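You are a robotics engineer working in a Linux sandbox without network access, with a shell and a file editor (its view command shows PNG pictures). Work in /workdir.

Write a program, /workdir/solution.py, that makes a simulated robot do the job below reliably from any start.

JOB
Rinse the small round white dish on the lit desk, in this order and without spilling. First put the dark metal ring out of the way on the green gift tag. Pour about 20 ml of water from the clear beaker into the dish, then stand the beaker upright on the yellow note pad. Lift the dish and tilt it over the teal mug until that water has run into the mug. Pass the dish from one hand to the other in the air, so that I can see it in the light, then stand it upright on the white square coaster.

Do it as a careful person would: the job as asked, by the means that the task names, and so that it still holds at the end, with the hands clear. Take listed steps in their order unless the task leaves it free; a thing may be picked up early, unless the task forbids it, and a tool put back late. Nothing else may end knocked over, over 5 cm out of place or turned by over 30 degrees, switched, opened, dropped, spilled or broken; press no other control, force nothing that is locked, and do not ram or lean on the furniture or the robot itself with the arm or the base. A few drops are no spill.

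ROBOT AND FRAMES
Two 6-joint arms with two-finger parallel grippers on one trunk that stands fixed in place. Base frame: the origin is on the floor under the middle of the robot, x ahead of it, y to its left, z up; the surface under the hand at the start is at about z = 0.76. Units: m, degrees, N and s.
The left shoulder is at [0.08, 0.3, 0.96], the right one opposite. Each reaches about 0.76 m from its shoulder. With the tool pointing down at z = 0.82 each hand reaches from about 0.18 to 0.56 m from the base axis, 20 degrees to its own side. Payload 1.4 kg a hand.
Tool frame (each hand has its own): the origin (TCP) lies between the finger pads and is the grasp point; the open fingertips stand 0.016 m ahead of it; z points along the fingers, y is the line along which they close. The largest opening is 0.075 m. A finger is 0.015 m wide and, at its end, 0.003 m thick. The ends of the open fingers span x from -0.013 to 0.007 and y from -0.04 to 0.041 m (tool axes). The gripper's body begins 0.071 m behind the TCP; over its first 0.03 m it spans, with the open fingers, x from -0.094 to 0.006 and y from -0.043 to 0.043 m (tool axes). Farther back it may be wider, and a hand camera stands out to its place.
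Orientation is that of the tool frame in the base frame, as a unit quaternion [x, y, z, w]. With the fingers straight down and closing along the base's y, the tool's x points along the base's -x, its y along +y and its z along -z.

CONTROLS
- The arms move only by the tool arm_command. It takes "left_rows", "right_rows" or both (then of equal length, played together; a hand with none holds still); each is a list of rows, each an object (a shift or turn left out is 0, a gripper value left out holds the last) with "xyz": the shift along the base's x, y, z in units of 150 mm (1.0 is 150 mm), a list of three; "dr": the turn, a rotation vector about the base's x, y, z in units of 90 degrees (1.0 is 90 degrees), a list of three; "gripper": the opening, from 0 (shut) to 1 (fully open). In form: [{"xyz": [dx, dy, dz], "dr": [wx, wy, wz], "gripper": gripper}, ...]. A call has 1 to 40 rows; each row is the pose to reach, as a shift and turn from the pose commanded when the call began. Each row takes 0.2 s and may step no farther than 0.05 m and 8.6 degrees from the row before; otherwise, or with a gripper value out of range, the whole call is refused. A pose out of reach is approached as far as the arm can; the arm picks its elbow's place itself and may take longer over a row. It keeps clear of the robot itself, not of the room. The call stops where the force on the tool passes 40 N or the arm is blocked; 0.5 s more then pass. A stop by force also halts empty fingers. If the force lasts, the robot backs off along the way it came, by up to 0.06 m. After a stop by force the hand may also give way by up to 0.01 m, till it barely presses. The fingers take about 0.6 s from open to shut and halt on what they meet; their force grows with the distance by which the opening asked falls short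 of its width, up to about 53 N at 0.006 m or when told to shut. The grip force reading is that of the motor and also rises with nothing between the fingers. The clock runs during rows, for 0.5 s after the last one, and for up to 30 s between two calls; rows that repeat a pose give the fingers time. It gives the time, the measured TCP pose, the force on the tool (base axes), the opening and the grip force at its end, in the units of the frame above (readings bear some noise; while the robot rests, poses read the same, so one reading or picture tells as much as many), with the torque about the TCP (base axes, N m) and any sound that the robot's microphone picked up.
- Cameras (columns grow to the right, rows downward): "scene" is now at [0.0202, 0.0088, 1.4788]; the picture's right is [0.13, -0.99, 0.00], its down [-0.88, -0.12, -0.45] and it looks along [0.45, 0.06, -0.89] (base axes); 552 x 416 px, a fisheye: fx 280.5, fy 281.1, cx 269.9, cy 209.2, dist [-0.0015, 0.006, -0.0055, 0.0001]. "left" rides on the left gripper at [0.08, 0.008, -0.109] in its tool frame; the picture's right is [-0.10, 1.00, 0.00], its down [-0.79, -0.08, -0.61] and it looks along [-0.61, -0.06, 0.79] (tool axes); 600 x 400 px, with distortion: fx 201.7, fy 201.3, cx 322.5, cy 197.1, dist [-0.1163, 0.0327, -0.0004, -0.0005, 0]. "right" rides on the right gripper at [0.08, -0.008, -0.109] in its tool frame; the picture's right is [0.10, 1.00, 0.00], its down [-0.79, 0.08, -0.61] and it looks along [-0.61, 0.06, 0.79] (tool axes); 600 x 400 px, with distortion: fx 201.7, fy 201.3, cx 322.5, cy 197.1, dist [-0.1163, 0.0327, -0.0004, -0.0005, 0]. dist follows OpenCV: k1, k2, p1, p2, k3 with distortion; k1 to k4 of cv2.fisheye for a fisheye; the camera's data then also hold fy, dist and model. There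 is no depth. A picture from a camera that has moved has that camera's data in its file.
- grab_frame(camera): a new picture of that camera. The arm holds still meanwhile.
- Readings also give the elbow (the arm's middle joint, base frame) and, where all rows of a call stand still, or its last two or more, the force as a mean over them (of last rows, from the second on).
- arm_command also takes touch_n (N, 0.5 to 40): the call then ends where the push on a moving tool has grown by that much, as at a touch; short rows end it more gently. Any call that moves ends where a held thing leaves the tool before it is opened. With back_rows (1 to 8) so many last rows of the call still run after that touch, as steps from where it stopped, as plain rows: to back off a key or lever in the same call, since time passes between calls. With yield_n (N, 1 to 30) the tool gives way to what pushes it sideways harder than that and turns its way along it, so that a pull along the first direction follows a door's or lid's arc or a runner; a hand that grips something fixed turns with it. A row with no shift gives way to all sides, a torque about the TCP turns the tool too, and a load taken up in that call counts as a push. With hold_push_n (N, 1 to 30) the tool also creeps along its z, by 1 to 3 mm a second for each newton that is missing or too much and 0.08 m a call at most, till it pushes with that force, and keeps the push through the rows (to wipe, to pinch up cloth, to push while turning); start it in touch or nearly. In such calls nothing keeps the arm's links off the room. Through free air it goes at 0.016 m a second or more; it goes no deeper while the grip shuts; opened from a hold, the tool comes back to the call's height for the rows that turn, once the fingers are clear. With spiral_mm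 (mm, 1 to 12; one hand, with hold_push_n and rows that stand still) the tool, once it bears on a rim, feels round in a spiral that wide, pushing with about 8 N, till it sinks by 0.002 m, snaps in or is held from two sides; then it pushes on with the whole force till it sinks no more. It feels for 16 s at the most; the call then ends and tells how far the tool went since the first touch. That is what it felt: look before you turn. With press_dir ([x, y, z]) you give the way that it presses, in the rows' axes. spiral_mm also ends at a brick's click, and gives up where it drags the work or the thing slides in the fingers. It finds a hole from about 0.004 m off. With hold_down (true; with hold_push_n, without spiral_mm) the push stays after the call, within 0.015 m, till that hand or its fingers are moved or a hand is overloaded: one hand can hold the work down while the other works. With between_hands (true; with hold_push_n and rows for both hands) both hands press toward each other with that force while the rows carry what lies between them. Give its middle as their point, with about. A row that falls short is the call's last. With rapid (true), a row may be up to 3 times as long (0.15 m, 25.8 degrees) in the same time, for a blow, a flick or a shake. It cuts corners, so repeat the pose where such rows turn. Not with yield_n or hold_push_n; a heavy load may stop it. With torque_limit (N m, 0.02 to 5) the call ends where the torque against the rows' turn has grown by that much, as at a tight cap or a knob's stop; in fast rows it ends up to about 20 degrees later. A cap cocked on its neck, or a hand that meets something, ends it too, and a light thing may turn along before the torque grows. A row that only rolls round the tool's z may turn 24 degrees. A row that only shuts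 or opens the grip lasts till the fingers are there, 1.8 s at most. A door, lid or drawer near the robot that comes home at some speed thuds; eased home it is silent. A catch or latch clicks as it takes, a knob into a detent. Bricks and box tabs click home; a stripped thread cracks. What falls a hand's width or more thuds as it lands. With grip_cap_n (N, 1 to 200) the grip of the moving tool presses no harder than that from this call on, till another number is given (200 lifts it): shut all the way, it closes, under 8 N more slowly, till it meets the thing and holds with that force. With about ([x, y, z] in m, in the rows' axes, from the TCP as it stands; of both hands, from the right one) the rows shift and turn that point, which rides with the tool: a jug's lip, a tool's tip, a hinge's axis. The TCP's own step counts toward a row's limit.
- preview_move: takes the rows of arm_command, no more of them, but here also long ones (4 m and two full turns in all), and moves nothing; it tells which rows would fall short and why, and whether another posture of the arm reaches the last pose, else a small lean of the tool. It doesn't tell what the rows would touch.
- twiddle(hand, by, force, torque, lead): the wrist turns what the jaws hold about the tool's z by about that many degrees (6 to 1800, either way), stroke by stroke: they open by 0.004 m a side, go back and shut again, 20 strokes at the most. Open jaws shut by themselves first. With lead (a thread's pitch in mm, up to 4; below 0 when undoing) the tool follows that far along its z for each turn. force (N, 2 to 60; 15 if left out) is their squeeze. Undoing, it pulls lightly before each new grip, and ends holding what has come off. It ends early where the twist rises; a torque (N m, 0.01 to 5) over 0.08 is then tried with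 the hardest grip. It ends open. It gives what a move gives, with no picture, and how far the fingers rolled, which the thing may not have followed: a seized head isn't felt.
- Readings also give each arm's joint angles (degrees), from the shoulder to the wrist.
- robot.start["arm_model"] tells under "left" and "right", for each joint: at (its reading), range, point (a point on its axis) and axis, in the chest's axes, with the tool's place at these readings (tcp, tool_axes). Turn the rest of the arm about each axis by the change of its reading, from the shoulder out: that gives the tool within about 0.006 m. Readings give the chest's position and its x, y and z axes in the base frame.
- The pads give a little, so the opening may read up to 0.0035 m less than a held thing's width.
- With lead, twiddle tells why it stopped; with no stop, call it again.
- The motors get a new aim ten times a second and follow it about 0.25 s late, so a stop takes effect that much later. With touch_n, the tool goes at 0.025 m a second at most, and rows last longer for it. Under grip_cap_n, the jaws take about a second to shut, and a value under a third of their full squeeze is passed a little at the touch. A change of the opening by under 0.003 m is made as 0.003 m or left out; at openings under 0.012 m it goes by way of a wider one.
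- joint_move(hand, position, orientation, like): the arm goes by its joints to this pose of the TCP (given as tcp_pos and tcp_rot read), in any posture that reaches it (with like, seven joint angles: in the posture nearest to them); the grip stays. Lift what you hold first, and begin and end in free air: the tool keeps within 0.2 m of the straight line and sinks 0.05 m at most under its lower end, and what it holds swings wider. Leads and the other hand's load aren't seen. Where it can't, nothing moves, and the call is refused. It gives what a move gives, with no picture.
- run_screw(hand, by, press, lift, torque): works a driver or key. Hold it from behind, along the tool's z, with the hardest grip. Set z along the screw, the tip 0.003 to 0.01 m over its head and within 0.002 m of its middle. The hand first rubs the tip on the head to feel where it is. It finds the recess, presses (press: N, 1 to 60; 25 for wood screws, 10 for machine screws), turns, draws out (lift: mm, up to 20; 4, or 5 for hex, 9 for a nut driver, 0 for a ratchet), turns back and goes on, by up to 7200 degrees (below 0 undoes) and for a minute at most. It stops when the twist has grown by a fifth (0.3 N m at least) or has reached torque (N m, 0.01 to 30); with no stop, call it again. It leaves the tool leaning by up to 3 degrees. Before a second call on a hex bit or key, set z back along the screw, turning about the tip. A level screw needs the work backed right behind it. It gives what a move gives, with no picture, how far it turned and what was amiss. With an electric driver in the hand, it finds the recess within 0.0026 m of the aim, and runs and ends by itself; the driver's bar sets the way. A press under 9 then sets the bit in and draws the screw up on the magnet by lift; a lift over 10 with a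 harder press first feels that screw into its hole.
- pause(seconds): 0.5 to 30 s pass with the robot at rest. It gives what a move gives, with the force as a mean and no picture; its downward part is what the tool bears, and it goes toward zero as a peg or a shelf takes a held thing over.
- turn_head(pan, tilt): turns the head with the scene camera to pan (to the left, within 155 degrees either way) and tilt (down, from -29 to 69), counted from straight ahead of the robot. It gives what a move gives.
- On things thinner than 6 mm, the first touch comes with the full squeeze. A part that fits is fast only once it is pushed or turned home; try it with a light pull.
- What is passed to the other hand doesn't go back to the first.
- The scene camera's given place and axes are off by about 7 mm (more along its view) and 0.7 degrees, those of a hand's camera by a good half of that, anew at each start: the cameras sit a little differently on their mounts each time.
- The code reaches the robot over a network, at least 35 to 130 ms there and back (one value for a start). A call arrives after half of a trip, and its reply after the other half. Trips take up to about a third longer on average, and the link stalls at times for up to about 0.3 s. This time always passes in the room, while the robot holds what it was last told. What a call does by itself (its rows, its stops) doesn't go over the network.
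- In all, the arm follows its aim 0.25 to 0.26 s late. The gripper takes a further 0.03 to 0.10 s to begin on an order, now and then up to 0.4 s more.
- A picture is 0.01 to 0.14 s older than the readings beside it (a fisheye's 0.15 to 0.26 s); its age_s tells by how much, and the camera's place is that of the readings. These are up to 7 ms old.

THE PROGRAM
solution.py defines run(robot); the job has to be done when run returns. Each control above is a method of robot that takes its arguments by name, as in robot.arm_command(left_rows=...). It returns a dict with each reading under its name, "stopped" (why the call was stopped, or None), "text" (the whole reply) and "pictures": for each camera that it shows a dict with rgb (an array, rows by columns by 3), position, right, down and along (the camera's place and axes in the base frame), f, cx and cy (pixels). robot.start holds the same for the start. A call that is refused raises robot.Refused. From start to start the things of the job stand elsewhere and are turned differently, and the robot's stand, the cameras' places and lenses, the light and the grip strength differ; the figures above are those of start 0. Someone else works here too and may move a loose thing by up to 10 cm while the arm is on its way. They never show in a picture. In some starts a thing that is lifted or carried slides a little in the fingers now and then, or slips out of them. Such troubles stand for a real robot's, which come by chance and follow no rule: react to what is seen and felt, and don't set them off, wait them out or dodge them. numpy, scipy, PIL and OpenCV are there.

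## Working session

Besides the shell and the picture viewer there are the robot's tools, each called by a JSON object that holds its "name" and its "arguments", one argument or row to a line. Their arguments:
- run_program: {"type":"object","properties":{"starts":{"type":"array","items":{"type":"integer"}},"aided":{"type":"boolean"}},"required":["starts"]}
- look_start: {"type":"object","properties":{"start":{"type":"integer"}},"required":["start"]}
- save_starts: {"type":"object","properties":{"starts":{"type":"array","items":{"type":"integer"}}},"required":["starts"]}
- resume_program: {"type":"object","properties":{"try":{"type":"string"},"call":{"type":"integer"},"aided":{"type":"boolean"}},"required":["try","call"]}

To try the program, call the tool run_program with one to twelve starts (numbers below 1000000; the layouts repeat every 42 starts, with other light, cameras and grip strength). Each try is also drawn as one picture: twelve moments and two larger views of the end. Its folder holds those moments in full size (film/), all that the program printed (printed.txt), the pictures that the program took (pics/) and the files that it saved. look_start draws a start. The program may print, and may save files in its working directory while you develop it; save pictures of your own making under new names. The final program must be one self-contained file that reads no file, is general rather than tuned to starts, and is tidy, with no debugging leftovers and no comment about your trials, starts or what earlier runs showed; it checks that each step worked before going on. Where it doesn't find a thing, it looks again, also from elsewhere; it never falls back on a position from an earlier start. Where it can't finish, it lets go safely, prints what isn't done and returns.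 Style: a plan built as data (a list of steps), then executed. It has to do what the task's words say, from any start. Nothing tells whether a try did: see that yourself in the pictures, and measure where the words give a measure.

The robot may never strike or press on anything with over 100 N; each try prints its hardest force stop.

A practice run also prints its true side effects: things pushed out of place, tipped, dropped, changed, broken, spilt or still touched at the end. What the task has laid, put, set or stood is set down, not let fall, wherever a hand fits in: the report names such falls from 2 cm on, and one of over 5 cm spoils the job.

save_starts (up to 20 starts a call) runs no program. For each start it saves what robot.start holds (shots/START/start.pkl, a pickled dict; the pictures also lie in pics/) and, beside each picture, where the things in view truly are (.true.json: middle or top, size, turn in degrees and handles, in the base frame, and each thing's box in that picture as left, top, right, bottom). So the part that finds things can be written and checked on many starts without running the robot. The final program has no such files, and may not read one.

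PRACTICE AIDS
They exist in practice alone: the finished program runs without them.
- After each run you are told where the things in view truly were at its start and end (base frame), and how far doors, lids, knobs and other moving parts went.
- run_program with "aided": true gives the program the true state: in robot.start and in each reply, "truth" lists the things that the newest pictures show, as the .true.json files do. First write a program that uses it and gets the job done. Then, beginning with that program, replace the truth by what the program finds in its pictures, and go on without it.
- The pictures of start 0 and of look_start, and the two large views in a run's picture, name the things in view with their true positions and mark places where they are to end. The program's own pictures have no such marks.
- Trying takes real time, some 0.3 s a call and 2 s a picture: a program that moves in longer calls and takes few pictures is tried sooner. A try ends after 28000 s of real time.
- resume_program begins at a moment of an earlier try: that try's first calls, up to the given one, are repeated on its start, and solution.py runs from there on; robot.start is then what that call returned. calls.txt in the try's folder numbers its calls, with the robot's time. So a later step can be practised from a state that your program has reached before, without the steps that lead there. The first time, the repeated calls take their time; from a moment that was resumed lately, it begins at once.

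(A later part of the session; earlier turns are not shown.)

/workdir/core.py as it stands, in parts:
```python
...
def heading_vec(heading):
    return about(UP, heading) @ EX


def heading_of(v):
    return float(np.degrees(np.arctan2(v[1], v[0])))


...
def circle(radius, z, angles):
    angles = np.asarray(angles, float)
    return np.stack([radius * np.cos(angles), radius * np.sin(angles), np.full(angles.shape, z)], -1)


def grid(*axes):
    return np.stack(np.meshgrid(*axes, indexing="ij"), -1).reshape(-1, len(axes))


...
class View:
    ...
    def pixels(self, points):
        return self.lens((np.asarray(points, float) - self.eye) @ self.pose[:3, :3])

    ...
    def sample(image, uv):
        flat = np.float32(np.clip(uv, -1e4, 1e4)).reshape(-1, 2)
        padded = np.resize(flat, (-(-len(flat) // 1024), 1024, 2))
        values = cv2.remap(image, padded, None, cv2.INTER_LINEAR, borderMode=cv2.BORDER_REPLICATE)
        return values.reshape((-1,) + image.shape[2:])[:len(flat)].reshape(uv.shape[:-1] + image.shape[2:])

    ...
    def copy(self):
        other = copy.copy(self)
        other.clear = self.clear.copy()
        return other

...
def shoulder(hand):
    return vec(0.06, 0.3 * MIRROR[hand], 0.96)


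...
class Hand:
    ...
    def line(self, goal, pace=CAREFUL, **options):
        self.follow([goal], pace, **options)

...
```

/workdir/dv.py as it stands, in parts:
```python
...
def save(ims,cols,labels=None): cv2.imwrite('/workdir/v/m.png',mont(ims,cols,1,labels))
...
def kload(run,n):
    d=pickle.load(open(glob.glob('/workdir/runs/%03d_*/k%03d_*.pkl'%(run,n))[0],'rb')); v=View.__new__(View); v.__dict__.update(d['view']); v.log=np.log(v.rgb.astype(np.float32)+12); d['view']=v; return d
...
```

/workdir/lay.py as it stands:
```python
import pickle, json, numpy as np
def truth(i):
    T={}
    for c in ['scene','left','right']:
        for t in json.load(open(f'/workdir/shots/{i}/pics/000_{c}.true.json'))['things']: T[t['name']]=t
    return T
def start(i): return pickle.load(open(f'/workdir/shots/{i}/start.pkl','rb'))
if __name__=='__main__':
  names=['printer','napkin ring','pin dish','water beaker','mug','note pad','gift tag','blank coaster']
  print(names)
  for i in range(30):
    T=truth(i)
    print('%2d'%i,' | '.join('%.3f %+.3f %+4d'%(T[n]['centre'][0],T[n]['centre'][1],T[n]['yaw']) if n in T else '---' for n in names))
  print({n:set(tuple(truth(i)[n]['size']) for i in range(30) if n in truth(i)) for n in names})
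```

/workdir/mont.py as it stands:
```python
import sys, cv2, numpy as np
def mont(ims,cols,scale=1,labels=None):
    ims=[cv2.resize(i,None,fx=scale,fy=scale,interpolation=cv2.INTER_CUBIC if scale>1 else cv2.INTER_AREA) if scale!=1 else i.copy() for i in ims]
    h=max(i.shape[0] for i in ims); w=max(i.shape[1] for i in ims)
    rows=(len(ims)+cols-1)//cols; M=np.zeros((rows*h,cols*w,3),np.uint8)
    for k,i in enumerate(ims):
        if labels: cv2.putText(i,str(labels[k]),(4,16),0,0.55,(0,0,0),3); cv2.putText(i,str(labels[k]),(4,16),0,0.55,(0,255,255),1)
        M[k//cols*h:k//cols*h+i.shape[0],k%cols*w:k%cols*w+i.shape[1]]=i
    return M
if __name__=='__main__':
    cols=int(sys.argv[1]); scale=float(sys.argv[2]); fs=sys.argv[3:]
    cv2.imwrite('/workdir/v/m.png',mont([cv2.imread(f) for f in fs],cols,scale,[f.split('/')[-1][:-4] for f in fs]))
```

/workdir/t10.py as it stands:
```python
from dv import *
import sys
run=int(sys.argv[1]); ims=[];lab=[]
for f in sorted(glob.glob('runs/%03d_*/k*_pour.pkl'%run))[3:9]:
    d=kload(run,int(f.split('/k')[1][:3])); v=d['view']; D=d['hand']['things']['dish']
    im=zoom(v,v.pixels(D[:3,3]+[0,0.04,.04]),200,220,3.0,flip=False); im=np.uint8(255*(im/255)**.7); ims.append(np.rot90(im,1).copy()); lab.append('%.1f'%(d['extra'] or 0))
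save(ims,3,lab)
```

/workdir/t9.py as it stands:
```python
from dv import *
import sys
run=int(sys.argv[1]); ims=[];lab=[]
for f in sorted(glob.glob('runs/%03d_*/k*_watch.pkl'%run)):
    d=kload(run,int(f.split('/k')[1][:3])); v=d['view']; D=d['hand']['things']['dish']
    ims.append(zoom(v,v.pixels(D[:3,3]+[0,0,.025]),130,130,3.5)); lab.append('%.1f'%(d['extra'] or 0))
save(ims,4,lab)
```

{"name": "resume_program", "arguments": {
  "try": "006_start2",
  "call": 56
}}

```text
start 2: the program ran to its end; ended at 154 s after 41 calls; force stops 0; side effects: spilled 7 ml or g; beaker is still touched; something was spilt; picture: runs/008_start2/film.png
truly, at the start (base frame, m): napkin ring middle [0.47, 0.03, 0.773], turned -90.0 degrees; gift tag middle [0.575, 0.047, 0.761], turned -19.0 degrees; water beaker middle [0.47, 0.17, 0.815], turned -90.0 degrees; pin dish middle [0.47, 0.03, 0.773], turned -90.0 degrees; note pad middle [0.565, 0.165, 0.766], turned -90.0 degrees; mug middle [0.52, -0.139, 0.807], turned 113.0 degrees; blank coaster middle [0.681, -0.097, 0.762], turned 6.0 degrees; bookplate middle [0.55, -0.4, 0.761], turned -94.0 degrees; copy paper stack middle [0.587, 0.36, 0.776], turned -90.0 degrees; stapler head middle [0.518, -0.54, 0.808], turned to -0.0 degrees (shut 0.0, open 12.0); desk light switch middle [0.638, -0.158, 0.866], slid to 0.012 (shut 0.0, open 0.012); stapler middle [0.52, -0.54, 0.78], turned -90.0 degrees; desk top drawer middle [0.597, 0.223, 0.663], slid to 0.0 (shut 0.0, open 0.368); printer test page button middle [0.68, 0.465, 0.912], slid to -0.0 (shut 0.0, open 0.002); printer power button middle [0.68, 0.495, 0.912], slid to -0.0 (shut 0.0, open 0.002); printer middle [0.661, 0.36, 0.834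], turned -90.0 degrees
truly, at the end (base frame, m): napkin ring middle [0.576, 0.047, 0.77], turned -87.0 degrees; gift tag middle [0.575, 0.047, 0.761], turned -19.0 degrees; water beaker middle [0.49, 0.065, 0.855], turned -156.0 degrees; pin dish middle [0.466, 0.031, 0.773], turned -90.0 degrees; note pad middle [0.565, 0.165, 0.766], turned -90.0 degrees; mug middle [0.52, -0.139, 0.807], turned 113.0 degrees; blank coaster middle [0.681, -0.097, 0.762], turned 6.0 degrees; desk top drawer middle [0.597, 0.223, 0.663], slid to 0.0 (shut 0.0, open 0.368); copy paper stack middle [0.587, 0.36, 0.776], turned -90.0 degrees; stapler head middle [0.518, -0.54, 0.808], turned to -0.0 degrees (shut 0.0, open 12.0); bookplate middle [0.55, -0.4, 0.761], turned -94.0 degrees; stapler middle [0.52, -0.54, 0.78], turned -90.0 degrees; printer middle [0.661, 0.36, 0.834], turned -90.0 degrees; desk middle drawer middle [0.593, 0.223, 0.502], slid to 0.0 (shut 0.0, open 0.368); hole punch lever middle [0.537, -0.67, 0.883], turned to -0.0 degrees (shut 0.0, open 32.0); printer toner lid middle [0.808, 0.36, 0.914], turned to -0.0 degrees (shut 0.0, open 80.0)
truly, parts that move: stapler head turns from 0 (shut) to 12 (open) degrees: -0 at the start, -0 to -0 on the way, -0 at the end; desk light switch slides from 0 (shut) to 12 (open) mm: 12 at the start, 12 to 12 on the way, 12 at the end; desk top drawer slides from 0 (shut) to 368 (open) mm: 0 at the start, 0 to 0 on the way, 0 at the end; printer test page button slides from 0 (shut) to 2 (open) mm: -0 at the start, -0 to -0 on the way, -0 at the end; printer power button slides from 0 (shut) to 2 (open) mm: -0 at the start, -0 to -0 on the way, -0 at the end; desk middle drawer slides from 0 (shut) to 368 (open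) mm: 0 at the start, 0 to 0 on the way, 0 at the end; hole punch lever turns from 0 (shut) to 32 (open) degrees: -0 at the start, -0 to -0 on the way, -0 at the end; printer toner lid turns from 0 (shut) to 80 (open) degrees: -0 at the start, -0 to -0 on the way, -0 at the end
```

```bash
cd /workdir && grep 'strain\|TILT\|obser\|path\|!!\|Error' runs/008_start2/log.txt | cut -c1-170; python3 t9.py 8; cp v/m.png v/a.png; sed -i 's/\[2:8\]/[3:9]/' t10.py; python3 t10.py 8; python3 mont.py 1 0.75 v/a.png v/m.png
```

```text
strain [array([1.5651]), array([1.3032]), array([0.5724]), array([2.4743]), array([5.2425]), array([4.3234])]
path left free 0.013
observer [20.   45.    0.28  0.   35.  ] 4.116908579535498
path right free 0.037
TILT 56 55.56634215714221
TILT 60 59.74541295695832
TILT 61 60.88265399383385
TILT 62 62.28376877324099
TILT 63 62.80391309480505
TILT 64 63.943435378608996
TILT 65 64.73806603242647
TILT 65 65.41611567336774
TILT 65 65.14182867322586
TILT 65 64.97232901990189
path right free 0.065
```

View /workdir/v/m.png

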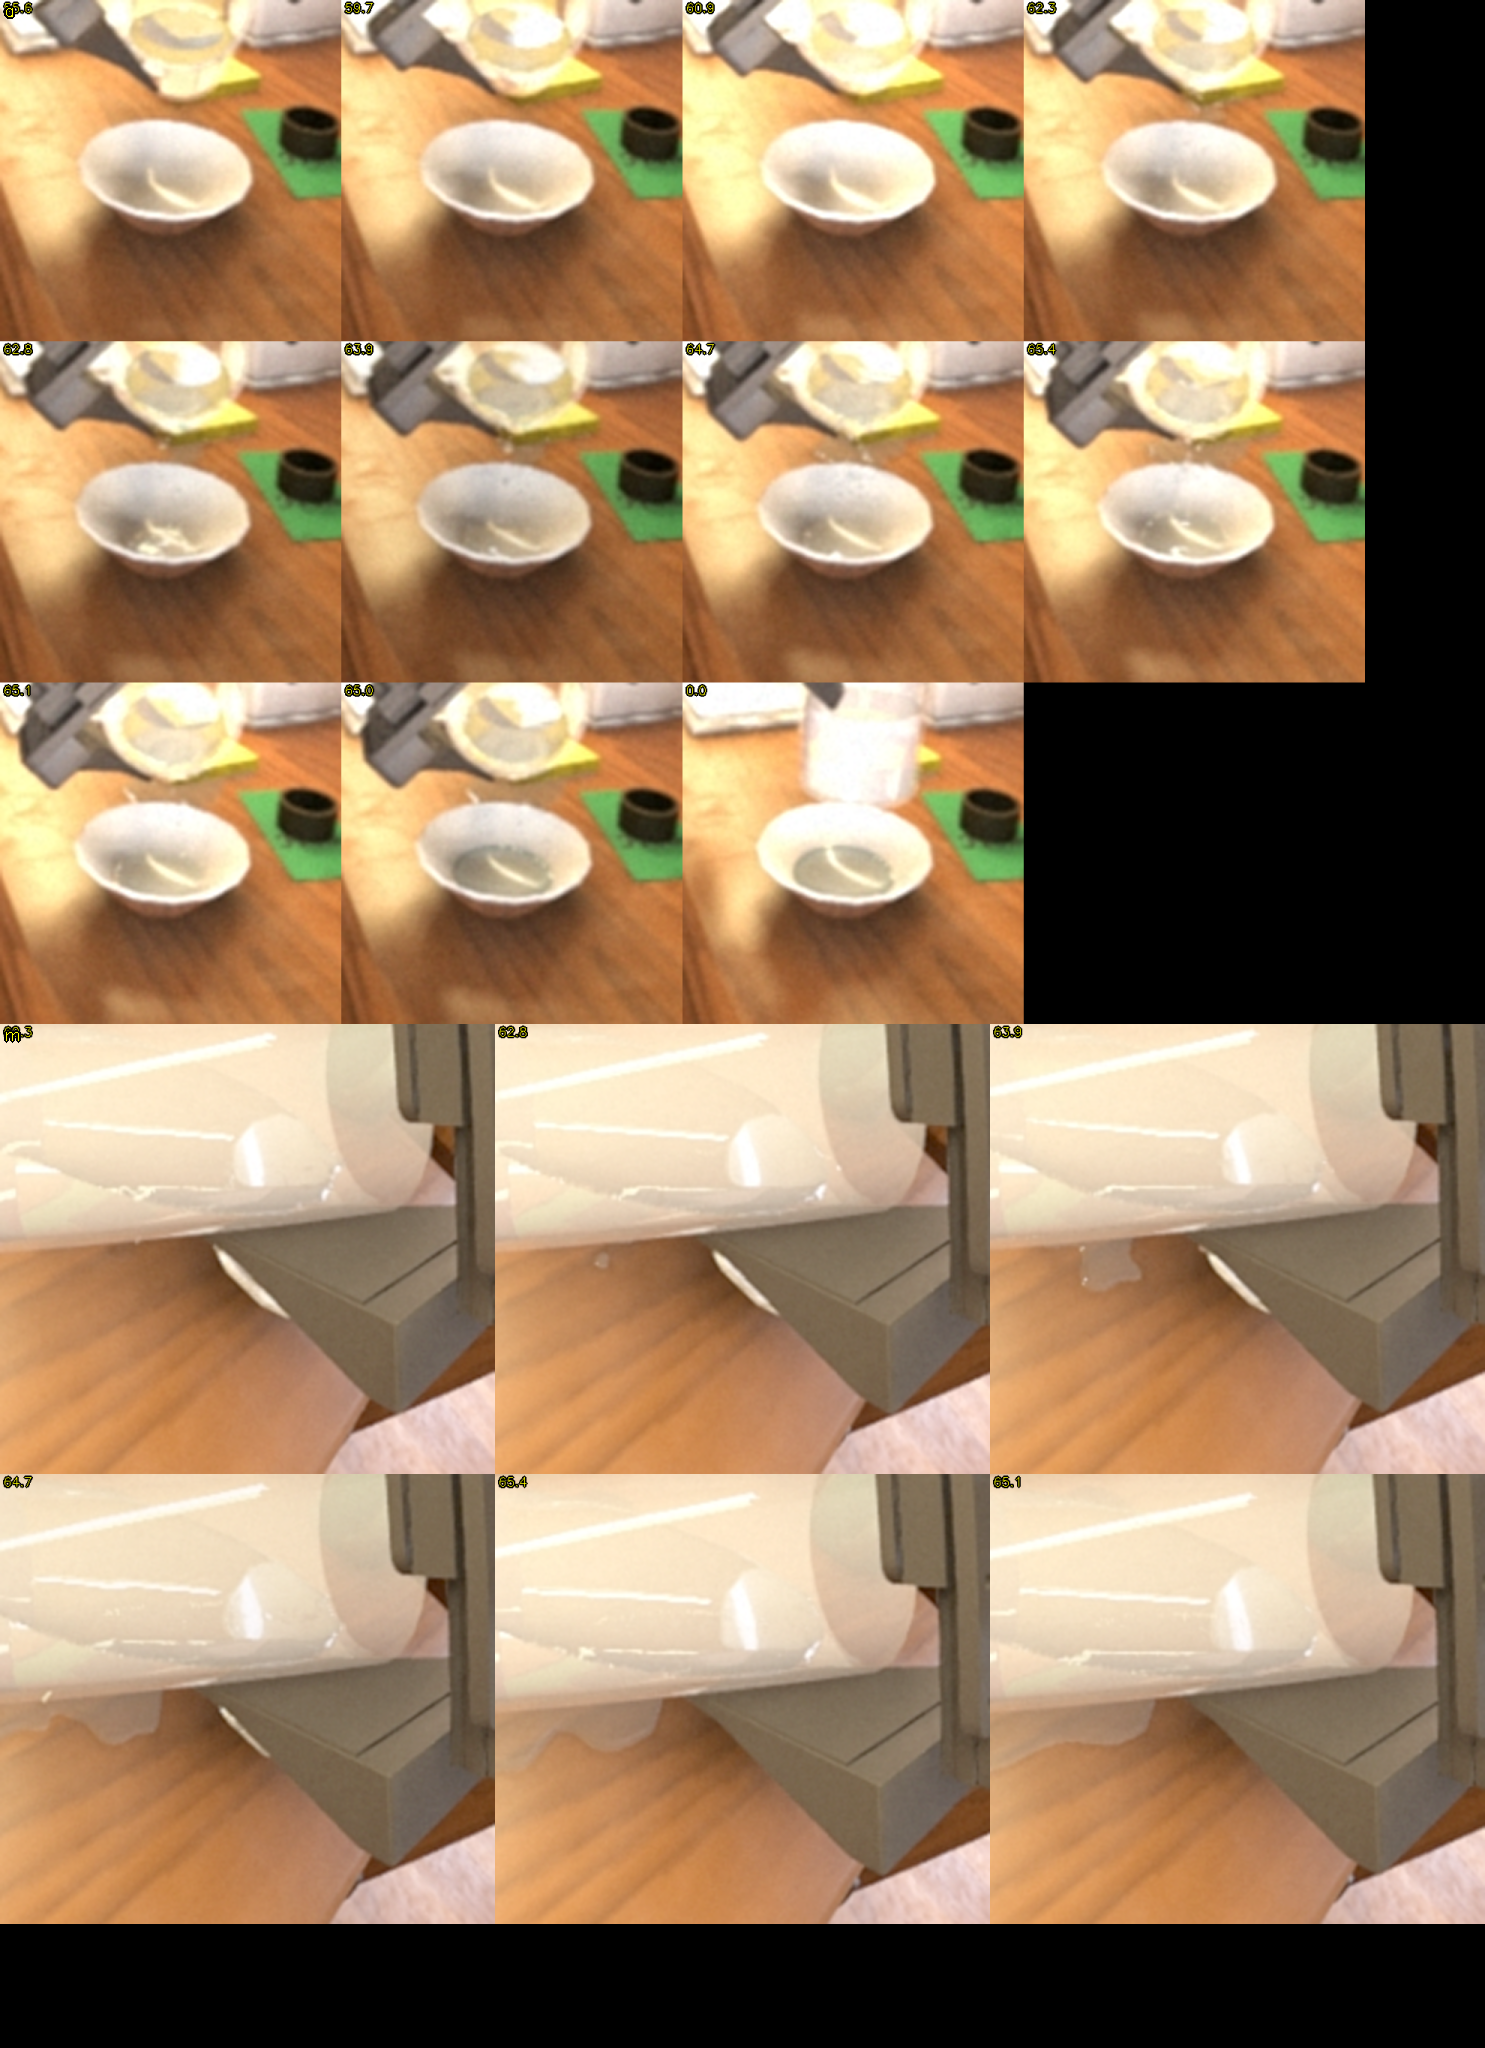

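```bash
cd /workdir && cat > t11.py <<'E'
from dv import *
import sys
run=int(sys.argv[1]); fs=sorted(glob.glob('runs/%03d_*/k*_pour.pkl'%run)); ims=[]
def rect(v,D,hd):
    g=grid(np.linspace(.08,-.08,401),np.linspace(-.16,.06,551)); P=D+np.outer(g[:,1],heading_vec(hd))+np.outer(g[:,0],heading_vec(hd+90))
    im=v.sample(v.rgb,v.pixels(P).reshape(401,551,2))[:,:,::-1].copy()
    for x in range(0,551,50): cv2.line(im,(x,195),(x,205),(255,0,0),1)
    cv2.circle(im,(400,200),104,(255,0,0),1); return im
for f in [fs[4],fs[5],fs[6],fs[9]]+sorted(glob.glob('runs/%03d_*/k*_held.pkl'%run))[-1:]+glob.glob('runs/%03d_*/k*_scene.pkl'%run):
    d=kload(run,int(f.split('/k')[1][:3]))
    if d['hand']: D=d['hand']['things']['dish'][:3,3]
    ims.append(rect(d['view'],D,heading_of(D-shoulder('left'))-90))
save(ims,3)
E
python3 t11.py 8
```

```text
(no output)
```

View /workdir/v/m.png

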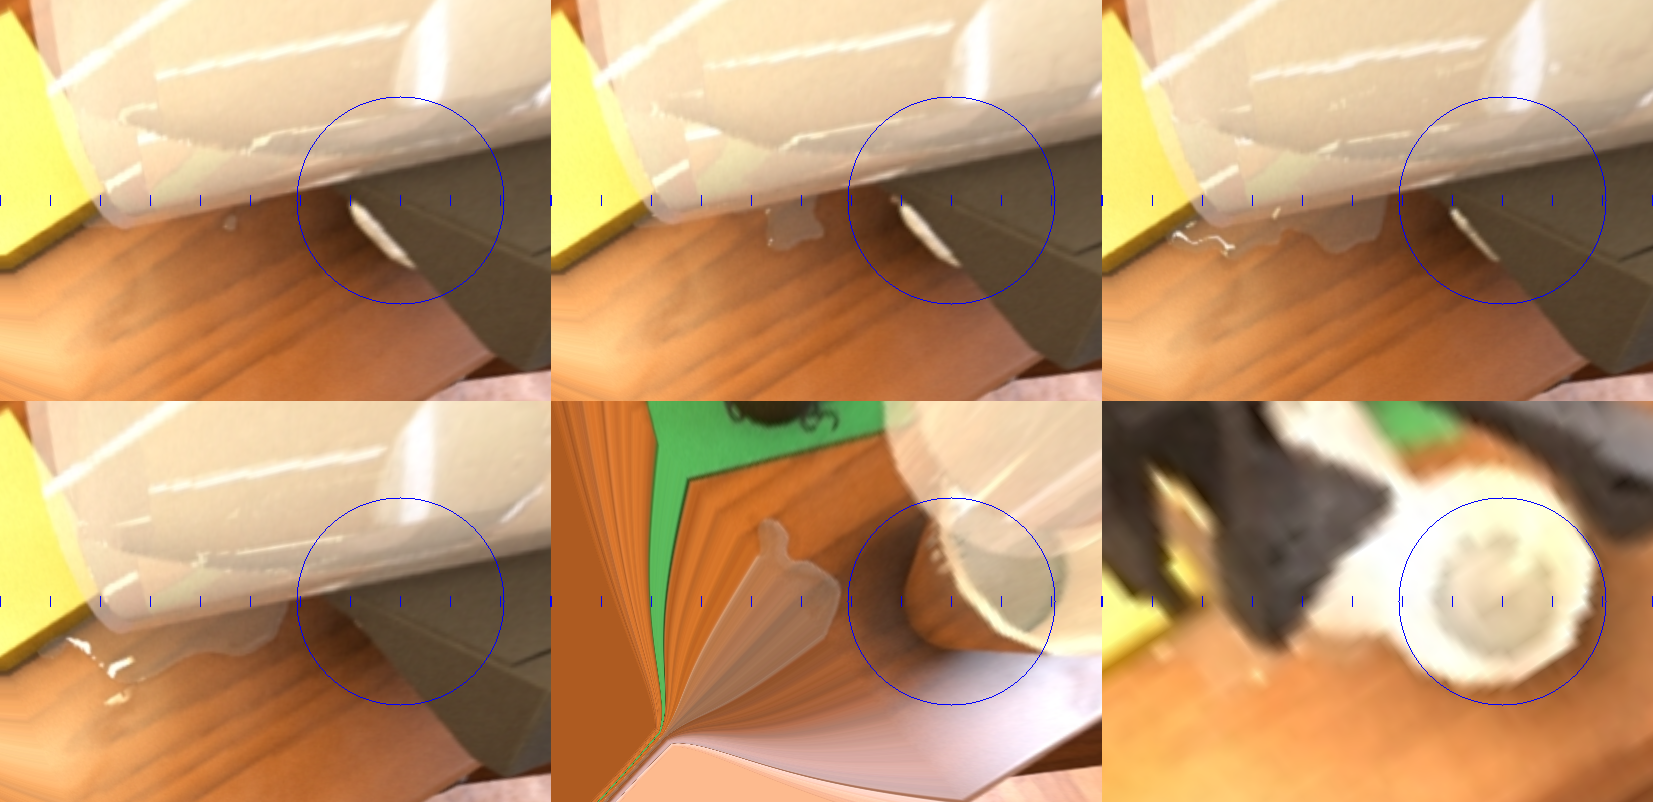

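```bash
cd /workdir; ls; ls src runs; wc -l src/*.py; cat build.sh; cat solution.py
```

```text
__pycache__
build.sh
cal.pkl
cam.py
core.py
dev.py
devlog.py
devrun.py
dv.py
fingerba.py
kin.py
lay.py
manh.py
mont.py
offl.py
ov.py
pics
runs
shots
solution.py
src
start0
t1.py
t10.py
t11.py
t2.py
t3.py
t4.py
t5.py
t6.py
t7.py
t8.py
t9.py
v
vs.pkl
runs:
003_start0
004_start0
005_start13
005_start4
005_start8
006_start2
007_start2
008_start2

src:
p1_geometry.py
p2_view.py
p3_things.py
p4_arm.py
p5_find.py
p6_hand.py
p7_job.py
p8_plan.py
p9_steps.py
   97 src/p1_geometry.py
  228 src/p2_view.py
  109 src/p3_things.py
  230 src/p4_arm.py
  114 src/p5_find.py
  301 src/p6_hand.py
  107 src/p7_job.py
  139 src/p8_plan.py
  101 src/p9_steps.py
 1426 total
#!/bin/bash
cd /workdir; (echo "from devlog import note, keep, show_off  # DEV"; cat src/p*.py) > core.py
import sys; sys.path.insert(0,'/workdir')
from devrun import *
from core import *
def exp(job):
    L,R=job.hands
    for h in job.hands: h.lead=h.way*FRICTION_LAG; h.borne=0.0
    L.bias[:]=0; L.bias[3]=-1; L.borne=.29
    name,it=L.load; it[:3,3]+=inverse(L.pose)[:3,:3]@vec(.004,0,-.002)
    g=inverse(it); room=job.room_now(); D=job.place('dish')
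    L.line(shifted(L.pose,.02*UP),SLOW); L.look(); keep('held',L.view,[(name,L.held)],L); L.spot('dish')
    D=job.place('dish'); hd=facing(L,D)-90; spin=50
    P=lambda t: pouring(D,hd,spin-heading_of(g[:3,2]),np.asarray(t,float),.0)@g
    note('strain',[strain(L,room,P([t])[None],L.gap,L.load,low=True) for t in (0,20,40,60,70,80)])
    L.go(P(0),CAREFUL,level=True); L.follow(P(np.arange(5,41,5)),CAREFUL)
    room=job.room_now()
    tries=grid(span(60,10),[45,55,65,75],[.2,.24,.28],[0],[35,40,50,60]); hs=facing(R,D)+tries[:,0]; A=tool_axes(hs,tries[:,1],0); sight=tool_axes(hs+0,tries[:,4])[:,:,2]
    poses=pose(D+.01*UP-sight*tries[:,2:3]-A@R.mount[:3,3],A); c=strain(R,room,poses,.075)*3+abs(tries[:,4]-55)/20+tries[:,2]*10+abs(tries[:,1]-tries[:,4]-10)/20+abs(tries[:,0]-10)/60
    k=c.argmin(); note('observer',tries[k],c[k]); R.go(poses[k],gap=.075); R.look(); R.spot('dish')
    for t in [56,60,61,62,63,64,65,65,65,65]:
        L.follow(P([t]),(.004,.7)); L.look(); tilt=angle_between(L.held[:3,2],UP); note('TILT',t,tilt)
        keep('pour',L.view,[],L,tilt); R.look(); keep('watch',R.view,[],R,tilt)
    L.follow(P(np.arange(60,-1,-5)),CAREFUL); R.look(); keep('watch',R.view,[],R); L.look(); keep('held',L.view,[(name,L.held)],L)
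    job.survey(); R.go(parked('right'))
def run(robot):
    job=begin(robot,'/workdir/runs/006_start2/state_take_beaker.pkl')
    play(job,[(exp,)])
```

```bash
cd /workdir; cat src/p1*.py src/p2*.py src/p3*.py
```

```text
import copy
import itertools

import cv2
import numpy as np
from scipy.spatial.transform import Rotation

# ----------------------------------------------------------------------------
# Geometry. Lengths are in m, angles in degrees, poses are 4 x 4 matrices.
# ----------------------------------------------------------------------------

EX, EY, UP = np.eye(3)


def vec(*values):
    return np.array(values, float)


def unit(v):
    return v / np.maximum(np.linalg.norm(v, axis=-1, keepdims=True), 1e-12)


def turn(rotvec):
    return Rotation.from_rotvec(rotvec, degrees=True).as_matrix()


def rotvec_of(R):
    return Rotation.from_matrix(R).as_rotvec(degrees=True)


def heading_vec(heading):
    return about(UP, heading) @ EX


def heading_of(v):
    return float(np.degrees(np.arctan2(v[1], v[0])))


def angle_between(a, b):
    return float(np.degrees(np.arccos(np.clip(unit(a) @ unit(b), -1, 1))))


def pose(p=(0, 0, 0), R=np.eye(3)):
    """A pose, or rows of poses from rows of places or axes."""
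    T = np.zeros(np.broadcast_shapes(np.shape(p)[:-1], np.shape(R)[:-2]) + (4, 4))
    T[..., :3, :3], T[..., :3, 3], T[..., 3, 3] = R, p, 1
    return T


def about(axis, angle):
    return turn(np.multiply.outer(angle, axis))


def inverse(T):
    return np.linalg.inv(T)


def carry(T, points):
    return np.asarray(points, float) @ T[:3, :3].T + T[:3, 3]


def shifted(T, shift):
    return pose(T[..., :3, 3] + shift, T[..., :3, :3])


def turned_about(T, point, rotvec):
    R = turn(rotvec)
    return pose(point + R @ (T[:3, 3] - point), R @ T[:3, :3])


def tool_axes(heading, pitch, roll=0.0):
    """Fingers along `heading`, `pitch` below level; at roll 0 the camera hangs underneath."""
    return about(UP, heading) @ about(EY, 90 + pitch) @ about(UP, roll)


def between(A, B, share):
    R = turn(share * rotvec_of(B[:3, :3] @ A[:3, :3].T)) @ A[:3, :3]
    return pose(A[:3, 3] + share * (B[:3, 3] - A[:3, 3]), R)


def difference(A, B):
    """Shift and turn that lead from pose A to pose B."""
    return B[:3, 3] - A[:3, 3], rotvec_of(B[:3, :3] @ A[:3, :3].T)


def circle(radius, z, angles):
    angles = np.asarray(angles, float)
    return np.stack([radius * np.cos(angles), radius * np.sin(angles), np.full(angles.shape, z)], -1)


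def grid(*axes):
    return np.stack(np.meshgrid(*axes, indexing="ij"), -1).reshape(-1, len(axes))


def span(half, step):
    n = int(round(half / step))
    return np.arange(-n, n + 1) * step


# ----------------------------------------------------------------------------
# Pictures and the fitting of outlines
# ----------------------------------------------------------------------------

SHADES = {  # weights of log red, green and blue that make a thing stand out against wood
    "white": (0.0, 0.0, 1.0),
    "pale": (-1.0, 0.0, 1.0),
    "yellow": (0.0, 1.2, -0.2),
    "green": (-1.0, 1.0, 0.0),
    "dark": (-1.0, 0.0, 0.0),
}


class View:
    """A picture with its lens and the best known pose of its camera."""

    def __init__(self, picture):
        self.rgb = np.ascontiguousarray(picture["rgb"][:, :, :3])
        self.focal = vec(picture["f"], picture.get("fy", picture["f"]))
        self.middle = vec(picture["cx"], picture["cy"])
        self.dist = np.asarray(picture["dist"], float)
        self.fisheye = picture["model"] == "fisheye"
        axes = np.array([picture["right"], picture["down"], picture["along"]], float).T
        self.pose = pose(picture["position"], Rotation.from_matrix(axes).as_matrix())
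        self.log = np.log(self.rgb.astype(np.float32) + 12)
        self.clear = np.zeros(self.rgb.shape[:2], np.uint8)
        self.clear[3:-3, 3:-3] = 1
        self._shades = {}

    @property
    def eye(self):
        return self.pose[:3, 3]

    def lens(self, q):
        """Pixels of points that are given in the camera's axes."""
        d = self.dist
        if self.fisheye:
            r = np.hypot(q[..., 0], q[..., 1]) + 1e-12
            theta = np.arctan2(r, q[..., 2])
            t = theta ** 2
            xy = q[..., :2] * (theta * (1 + t * (d[0] + t * (d[1] + t * (d[2] + t * d[3])))) / r)[..., None]
        else:
            depth = np.maximum(q[..., 2], 0.25 * np.linalg.norm(q, axis=-1) + 1e-9)
            a, b = q[..., 0] / depth, q[..., 1] / depth
            t = a * a + b * b
            k = 1 + t * (d[0] + t * (d[1] + t * d[4]))
            xy = np.stack([a * k + 2 * d[2] * a * b + d[3] * (t + 2 * a * a),
                           b * k + 2 * d[3] * a * b + d[2] * (t + 2 * b * b)], -1)
        return self.middle + self.focal * xy

    def pixels(self, points):
        return self.lens((np.asarray(points, float) - self.eye) @ self.pose[:3, :3])

    def shade(self, name):
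        if name not in self._shades:
            self._shades[name] = cv2.GaussianBlur(self.log @ np.float32(SHADES[name]), (0, 0), 0.6)
        return self._shades[name]

    @staticmethod
    def sample(image, uv):
        flat = np.float32(np.clip(uv, -1e4, 1e4)).reshape(-1, 2)
        padded = np.resize(flat, (-(-len(flat) // 1024), 1024, 2))
        values = cv2.remap(image, padded, None, cv2.INTER_LINEAR, borderMode=cv2.BORDER_REPLICATE)
        return values.reshape((-1,) + image.shape[2:])[:len(flat)].reshape(uv.shape[:-1] + image.shape[2:])

    def visible(self, uv):
        return self.sample(self.clear, uv) > 0

    def hide(self, points, margin=3):
        """Marks the hull of these points as covered."""
        hull = cv2.convexHull(np.int32(np.clip(self.pixels(points), -2000, 2000)))
        cv2.fillConvexPoly(self.clear, hull, 0)
        cv2.polylines(self.clear, [hull], True, 0, 2 * margin + 1)

    def hide_balls(self, middles, radii):
        for middle, radius in zip(middles, radii):
            if (middle - self.eye) @ self.pose[:3, 2] > radius:
                self.hide(middle + circle(radius, 0, np.arange(8) * np.pi / 4) @ self.pose[:3, :3].T, 1)

    def copy(self):
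        other = copy.copy(self)
        other.clear = self.clear.copy()
        return other

    def straight_edges(self):
        """For each straight edge: the normal of its plane of sight (camera axes) and its length."""
        size, f = vec(860, 580), self.focal[0]
        rays = np.c_[(grid(np.arange(size[1]), np.arange(size[0]))[:, ::-1] - size / 2) / f, np.ones(int(size.prod()))]
        uv = self.lens(rays).reshape(int(size[1]), int(size[0]), 2).astype(np.float32)
        grey = np.uint8(255 * np.sqrt(cv2.cvtColor(self.rgb, cv2.COLOR_RGB2GRAY) / 255.0))
        flat = cv2.remap(grey, uv, None, cv2.INTER_CUBIC, borderMode=cv2.BORDER_REPLICATE)
        found = cv2.createLineSegmentDetector().detect(flat)[0]
        ends = np.zeros((0, 2, 2)) if found is None else found.reshape(-1, 2, 2).astype(float)
        rays = np.concatenate([(ends - size / 2) / f, np.ones((len(ends), 2, 1))], -1)
        normals = np.cross(unit(rays[:, 0]), unit(rays[:, 1]))
        lengths = np.linalg.norm(normals, axis=1) * f
        keep = lengths > 12
        if keep.any():
            keep &= self.visible(self.lens(rays.mean(1)))
        return unit(normals[keep]), lengths[keep]

    def room_turn(self, doubt):
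        """The turn that makes the furniture's edges run along the base's axes, and how sure it is."""
        normals, lengths = self.straight_edges()
        if len(lengths) < 8:
            return np.eye(3), np.eye(3) * doubt ** 2
        normals = normals @ self.pose[:3, :3].T
        noise = np.hypot(np.radians(0.25), 0.25 / lengths)
        tries = grid(*[span(min(2.5 * doubt, 10), 2.0)] * 3)
        misses = np.abs(np.einsum("kij,nj->kni", turn(tries), normals)).min(2)
        votes = np.exp(-0.5 * (misses / np.radians(1.2)) ** 2) @ lengths
        best = None
        for start in tries[np.argsort(-votes)[:8]]:
            R = turn(start)
            for width in (3, 2, 1.5, 1, 1, 1, 1):
                n = normals @ R.T
                axis = np.abs(n).argmin(1)
                miss = n[np.arange(len(n)), axis]
                J = np.radians(np.cross(n, np.eye(3)[axis]))
                weight = 1 / (noise * (1 + (miss / (width * noise)) ** 2)) ** 2
                H = (J.T * weight) @ J + np.eye(3) / doubt ** 2
                R = turn(-np.linalg.solve(H, (J.T * weight) @ miss + rotvec_of(R) / doubt ** 2)) @ R
            support = (lengths / (1 + (miss / noise) ** 2)).sum() - 10 * np.sum((rotvec_of(R) / doubt) ** 2)
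            if best is None or support > best[0]:
                best = support, R, np.linalg.inv(H)
        return best[1:]


class Outline:
    """Points on the edges of a thing, with the edges' direction and a point on their inner side."""

    def __init__(self, points, tangents, inner, shade, contrast):
        self.points, self.tangents = np.asarray(points, float), unit(np.asarray(tangents, float))
        self.inner = np.broadcast_to(inner, self.points.shape)
        self.shade, self.contrast = shade, contrast

    @classmethod
    def polyline(cls, corners, inner, shade, contrast, step=0.004):
        points, tangents = [], []
        for a, b in zip(corners[:-1], corners[1:]):
            n = max(int(round(np.linalg.norm(b - a) / step)), 1)
            points += [a + (b - a) * (i + 0.5) / n for i in range(n)]
            tangents += [b - a] * n
        return cls(points, tangents, inner, shade, contrast)

    @classmethod
    def arc(cls, radius, z, angles, inner, shade, contrast):
        return cls(circle(radius, z, angles), circle(1, 0, np.asarray(angles) + np.pi / 2), inner, shade, contrast)

    def drawn(self, view, T):
        """Pixels and outward normals with the thing at pose T."""
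        uv = view.pixels(carry(T, self.points))
        along = unit(view.pixels(carry(T, self.points + 5e-4 * self.tangents)) - uv)
        normals = np.stack([along[:, 1], -along[:, 0]], -1)
        outward = ((uv - view.pixels(carry(T, self.inner))) * normals).sum(1)
        return uv, normals * np.where(outward < 0, -1, 1)[:, None]


def edge_support(view, outline, uv, normals, width):
    """From 0 to 1: how clearly the shade falls off outward at these pixels."""
    image = view.shade(outline.shade)
    fall = view.sample(image, uv - width * normals) - view.sample(image, uv + width * normals)
    return np.clip(fall / outline.contrast, -0.3, 1.0), view.visible(uv)


def search_outline(view, outlines, T, shifts, width=2.0):
    """Scores each of the shifts (base axes) of a thing that is near pose T."""
    total, count, whole = 0.0, 0.0, 0
    for outline in outlines:
        normals = outline.drawn(view, T)[1]
        uv = view.pixels(carry(T, outline.points) + shifts[:, None])
        support, seen = edge_support(view, outline, uv, normals, width)
        total, count, whole = total + (support * seen).sum(1), count + seen.sum(1), whole + len(normals)
    return total / (count + 0.2 * (whole - count) + 1)


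def edge_offsets(view, outline, uv, normals, reach):
    """How far along each normal the nearest fitting edge lies, and a weight for each."""
    steps = span(reach + 1.5, 0.5)
    along = normals[:, ::-1] * vec(1, -1)
    places = uv[:, None] + steps[None, :, None] * normals[:, None]
    image = view.shade(outline.shade)
    profile = sum(view.sample(image, places + s * along[:, None]) for s in (-1, 0, 1)) / 3
    fall = profile[:, :-4] - profile[:, 4:]
    steps = steps[2:-2]
    peak = (fall[:, 1:-1] >= fall[:, :-2]) & (fall[:, 1:-1] > fall[:, 2:])
    merit = np.where(peak, np.minimum(fall[:, 1:-1], 2 * outline.contrast), 0) * np.exp(-0.5 * (steps[1:-1] / reach) ** 2)
    k, rows = merit.argmax(1) + 1, np.arange(len(uv))
    before, top, after = fall[rows, k - 1], fall[rows, k], fall[rows, k + 1]
    offset = steps[k] + np.clip(0.25 * (after - before) / np.maximum(2 * top - before - after, 1e-6), -0.5, 0.5)
    weight = np.clip(top / (0.6 * outline.contrast), 0, 1) ** 2 * (merit.max(1) > 0)
    return offset, weight * view.visible(uv + offset[:, None] * normals)


def fit_outline(views, outlines_for, T, doubt, reaches=(4, 3, 2, 1.5, 1.5)):
    """Refines a thing's pose. `doubt` holds the prior's spread in shift and turn (base axes).

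    Gives the pose, the share of the visible outline that lies on a fitting edge, and the covariance.
    """
    doubt = np.maximum(np.asarray(doubt, float), 1e-7)
    nudges = np.diag([2e-4] * 3 + [0.2] * 3)
    prior = T

    def moved(by):
        return pose(T[:3, 3] + by[:3], turn(by[3:]) @ T[:3, :3])

    for reach in reaches:
        rows, offsets, weights, seen = [], [], [], 0
        for view in views:
            for outline in outlines_for(carry(inverse(T), view.eye)):
                uv, normals = outline.drawn(view, T)
                offset, weight = edge_offsets(view, outline, uv, normals, reach)
                rows.append(np.stack([((view.pixels(carry(moved(n), outline.points)) - uv) * normals).sum(1) / n.sum()
                                      for n in nudges], 1))
                offsets.append(offset)
                weights.append(weight)
                seen += view.visible(uv).sum()
        J, offset, weight = np.vstack(rows), np.concatenate(offsets), np.concatenate(weights)
        away, step = np.concatenate(difference(prior, T)), np.zeros(6)
        for _ in range(4):
            w = weight / (1 + ((offset - J @ step) / (0.4 * reach)) ** 2) / 0.8 ** 2
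            H = (J.T * w) @ J + np.diag(doubt ** -2)
            step = np.linalg.solve(H, (J.T * w) @ offset - away / doubt ** 2)
        T = moved(step)
    fitting = (weight * (np.abs(offset - J @ step) < 1.0)).sum()
    return T, float(fitting / max(seen, 0.3 * len(offset))), np.linalg.inv(H)


# ----------------------------------------------------------------------------
# The things of the job. A thing's frame lies in the middle of its foot, z up.
# ----------------------------------------------------------------------------

DESK_Z = 0.76
ROUND = {  # foot radius, top radius, height
    "dish": (0.0230, 0.0415, 0.027),
    "ring": (0.0172, 0.0172, 0.018),
    "beaker": (0.0333, 0.0345, 0.110),
    "mug": (0.0385, 0.0392, 0.095),
}
FLAT = {  # width, length, thickness
    "tag": (0.055, 0.100, 0.001),
    "pad": (0.076, 0.076, 0.012),
    "coaster": (0.095, 0.095, 0.004),
}
LOOKS = {  # the shade that shows the thing, and its usual step at the thing's edge
    "dish": ("white", 0.45), "ring": ("dark", 0.5), "beaker": ("pale", 0.15), "mug": ("green", 0.35),
    "tag": ("green", 0.4), "pad": ("yellow", 0.3), "coaster": ("white", 0.45),
}
RING_SEAT = 0.004
WATER_RADIUS, WATER_FLOOR = 0.0302, 0.0035  # in the beaker
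FULL_TURN = np.linspace(0, 2 * np.pi, 48, endpoint=False)


def flat_corners(name):
    width, length, thickness = FLAT[name]
    return np.array([[x * width / 2, y * length / 2, thickness] for x, y in ((1, 1), (-1, 1), (-1, -1), (1, -1))])


def solid_points(name):
    """Points whose hull is the thing."""
    if name in FLAT:
        return np.vstack([flat_corners(name), flat_corners(name) * vec(1, 1, 0)])
    foot, top, height = ROUND[name]
    return np.vstack([circle(foot, 0, FULL_TURN[::3]), circle(top, height, FULL_TURN[::3])])


def outlines_of(name, eye):
    """The edges of a thing that show from `eye` (in the thing's frame)."""
    look = LOOKS[name]
    if name in FLAT:
        corners = flat_corners(name)
        return [Outline.polyline(corners[[0, 1, 2, 3, 0]], corners.mean(0), *look, step=0.006)]
    foot, top, height = ROUND[name]
    if name == "dish":
        return [Outline.arc(top, height, FULL_TURN, UP * height, *look)]
    facing = np.arctan2(eye[1], eye[0])
    radius_at_eye = foot + (top - foot) * eye[2] / height
    half = np.arccos(np.clip(radius_at_eye / np.hypot(eye[0], eye[1]), -0.98, 0.98))
    sweep = np.linspace(-0.9, 0.9, 15)
    near, far = facing + half * sweep, facing + np.pi + (np.pi - half) * sweep
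    middle = UP * height / 2
    edges = [Outline.polyline(np.array([circle(foot, 0, a), circle(top, height, a)]), middle, *look, step=height / 14 if height > 0.05 else 0.005)
             for a in (facing - half, facing + half)]
    edges.append(Outline.arc(foot, {"mug": 0.004, "beaker": 0.001}.get(name, 0), near if eye[2] > 0 else far, middle, *look))
    if name == "beaker" and np.linalg.norm(eye) < 0.35:
        edges.append(Outline.arc(WATER_RADIUS, WATER_FLOOR, near if eye[2] > 0 else far, middle, "pale", 0.1))
    if name == "mug":
        edges.append(Outline.arc(top, height, far if eye[2] > height else near, middle, "pale", 0.4))
    else:
        edges.append(Outline.arc(top, height, far if eye[2] > height else near, middle, *look))
    return edges


# ----------------------------------------------------------------------------
# The hands as their own cameras see them (tool axes; the right hand mirrors the left)
# ----------------------------------------------------------------------------

HANDS = ("left", "right")
MIRROR = {"left": 1, "right": -1}
WIDEST = 0.075
FINGER_Z = vec(0.014, 0.003, -0.009, -0.022, -0.037, -0.050, -0.058)
FINGERS = {  # side: thickness at FINGER_Z, x of the back at the root, set-off of the inner edge at both ends
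    1: (vec(0.0025, 0.0044, 0.0060, 0.0106, 0.0166, 0.0212, 0.0212), 0.0072, vec(0.0001, 0.0018)),
    -1: (vec(0.0032, 0.0056, 0.0082, 0.0144, 0.0215, 0.0278, 0.0282), 0.0020, vec(0.0007, 0.0023)),
}


def finger_edges(hand, gap):
    """For each finger its side, its outer edge and its inner edge."""
    for side, (thickness, root_x, set_off) in FINGERS.items():
        side *= MIRROR[hand]
        outer = np.c_[np.interp(FINGER_Z, (-0.058, 0.016), (root_x, 0.0052)), side * (gap / 2 + thickness), FINGER_Z]
        inner = np.c_[(-0.011, -0.048), side * (gap / 2 + set_off), (0.014, -0.03)]
        yield side, outer, inner


def finger_outlines(hand, gap):
    outlines = []
    for side, outer, inner in finger_edges(hand, gap):
        face = side * gap / 2
        outlines += [Outline.polyline(outer, vec(-0.01, face, -0.04), "dark", 0.3, step=0.003),
                     Outline.polyline(inner, vec(0, face + side * 0.01, -0.03), "dark", 0.3, step=0.003),
                     Outline([[0.0052, face + side * 0.0012, 0.016]] * 4, [EY] * 4, EY * face, "dark", 0.3)]
    return outlines


def hide_hand(view, T, hand, gap, margin=3):
    """Covers the gripper, whose tool frame is at T, in a view."""
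    for side, outer, inner in finger_edges(hand, gap):
        root = [[x, side * (gap / 2 + t), -0.066] for x in (0.004, -0.085) for t in (0, 0.027)]
        view.hide(carry(T, np.vstack([outer[:3], inner, [[0.005, side * gap / 2, 0.016]]])), margin)
        view.hide(carry(T, np.vstack([outer[2:], inner[1:], root])), margin)
    view.hide(carry(T, grid((0.003, -0.09), (-0.048, 0.048), (-0.066, -0.095))), margin)
    view.hide(carry(T, grid((0.007, -0.01), MIRROR[hand] * (gap / 2 + vec(-0.039, 0.02)), (-0.063, -0.07))), margin)
    view.hide(carry(T, grid((-0.015, -0.07), (-0.03, 0.03), (-0.095, -0.15))), margin)
```

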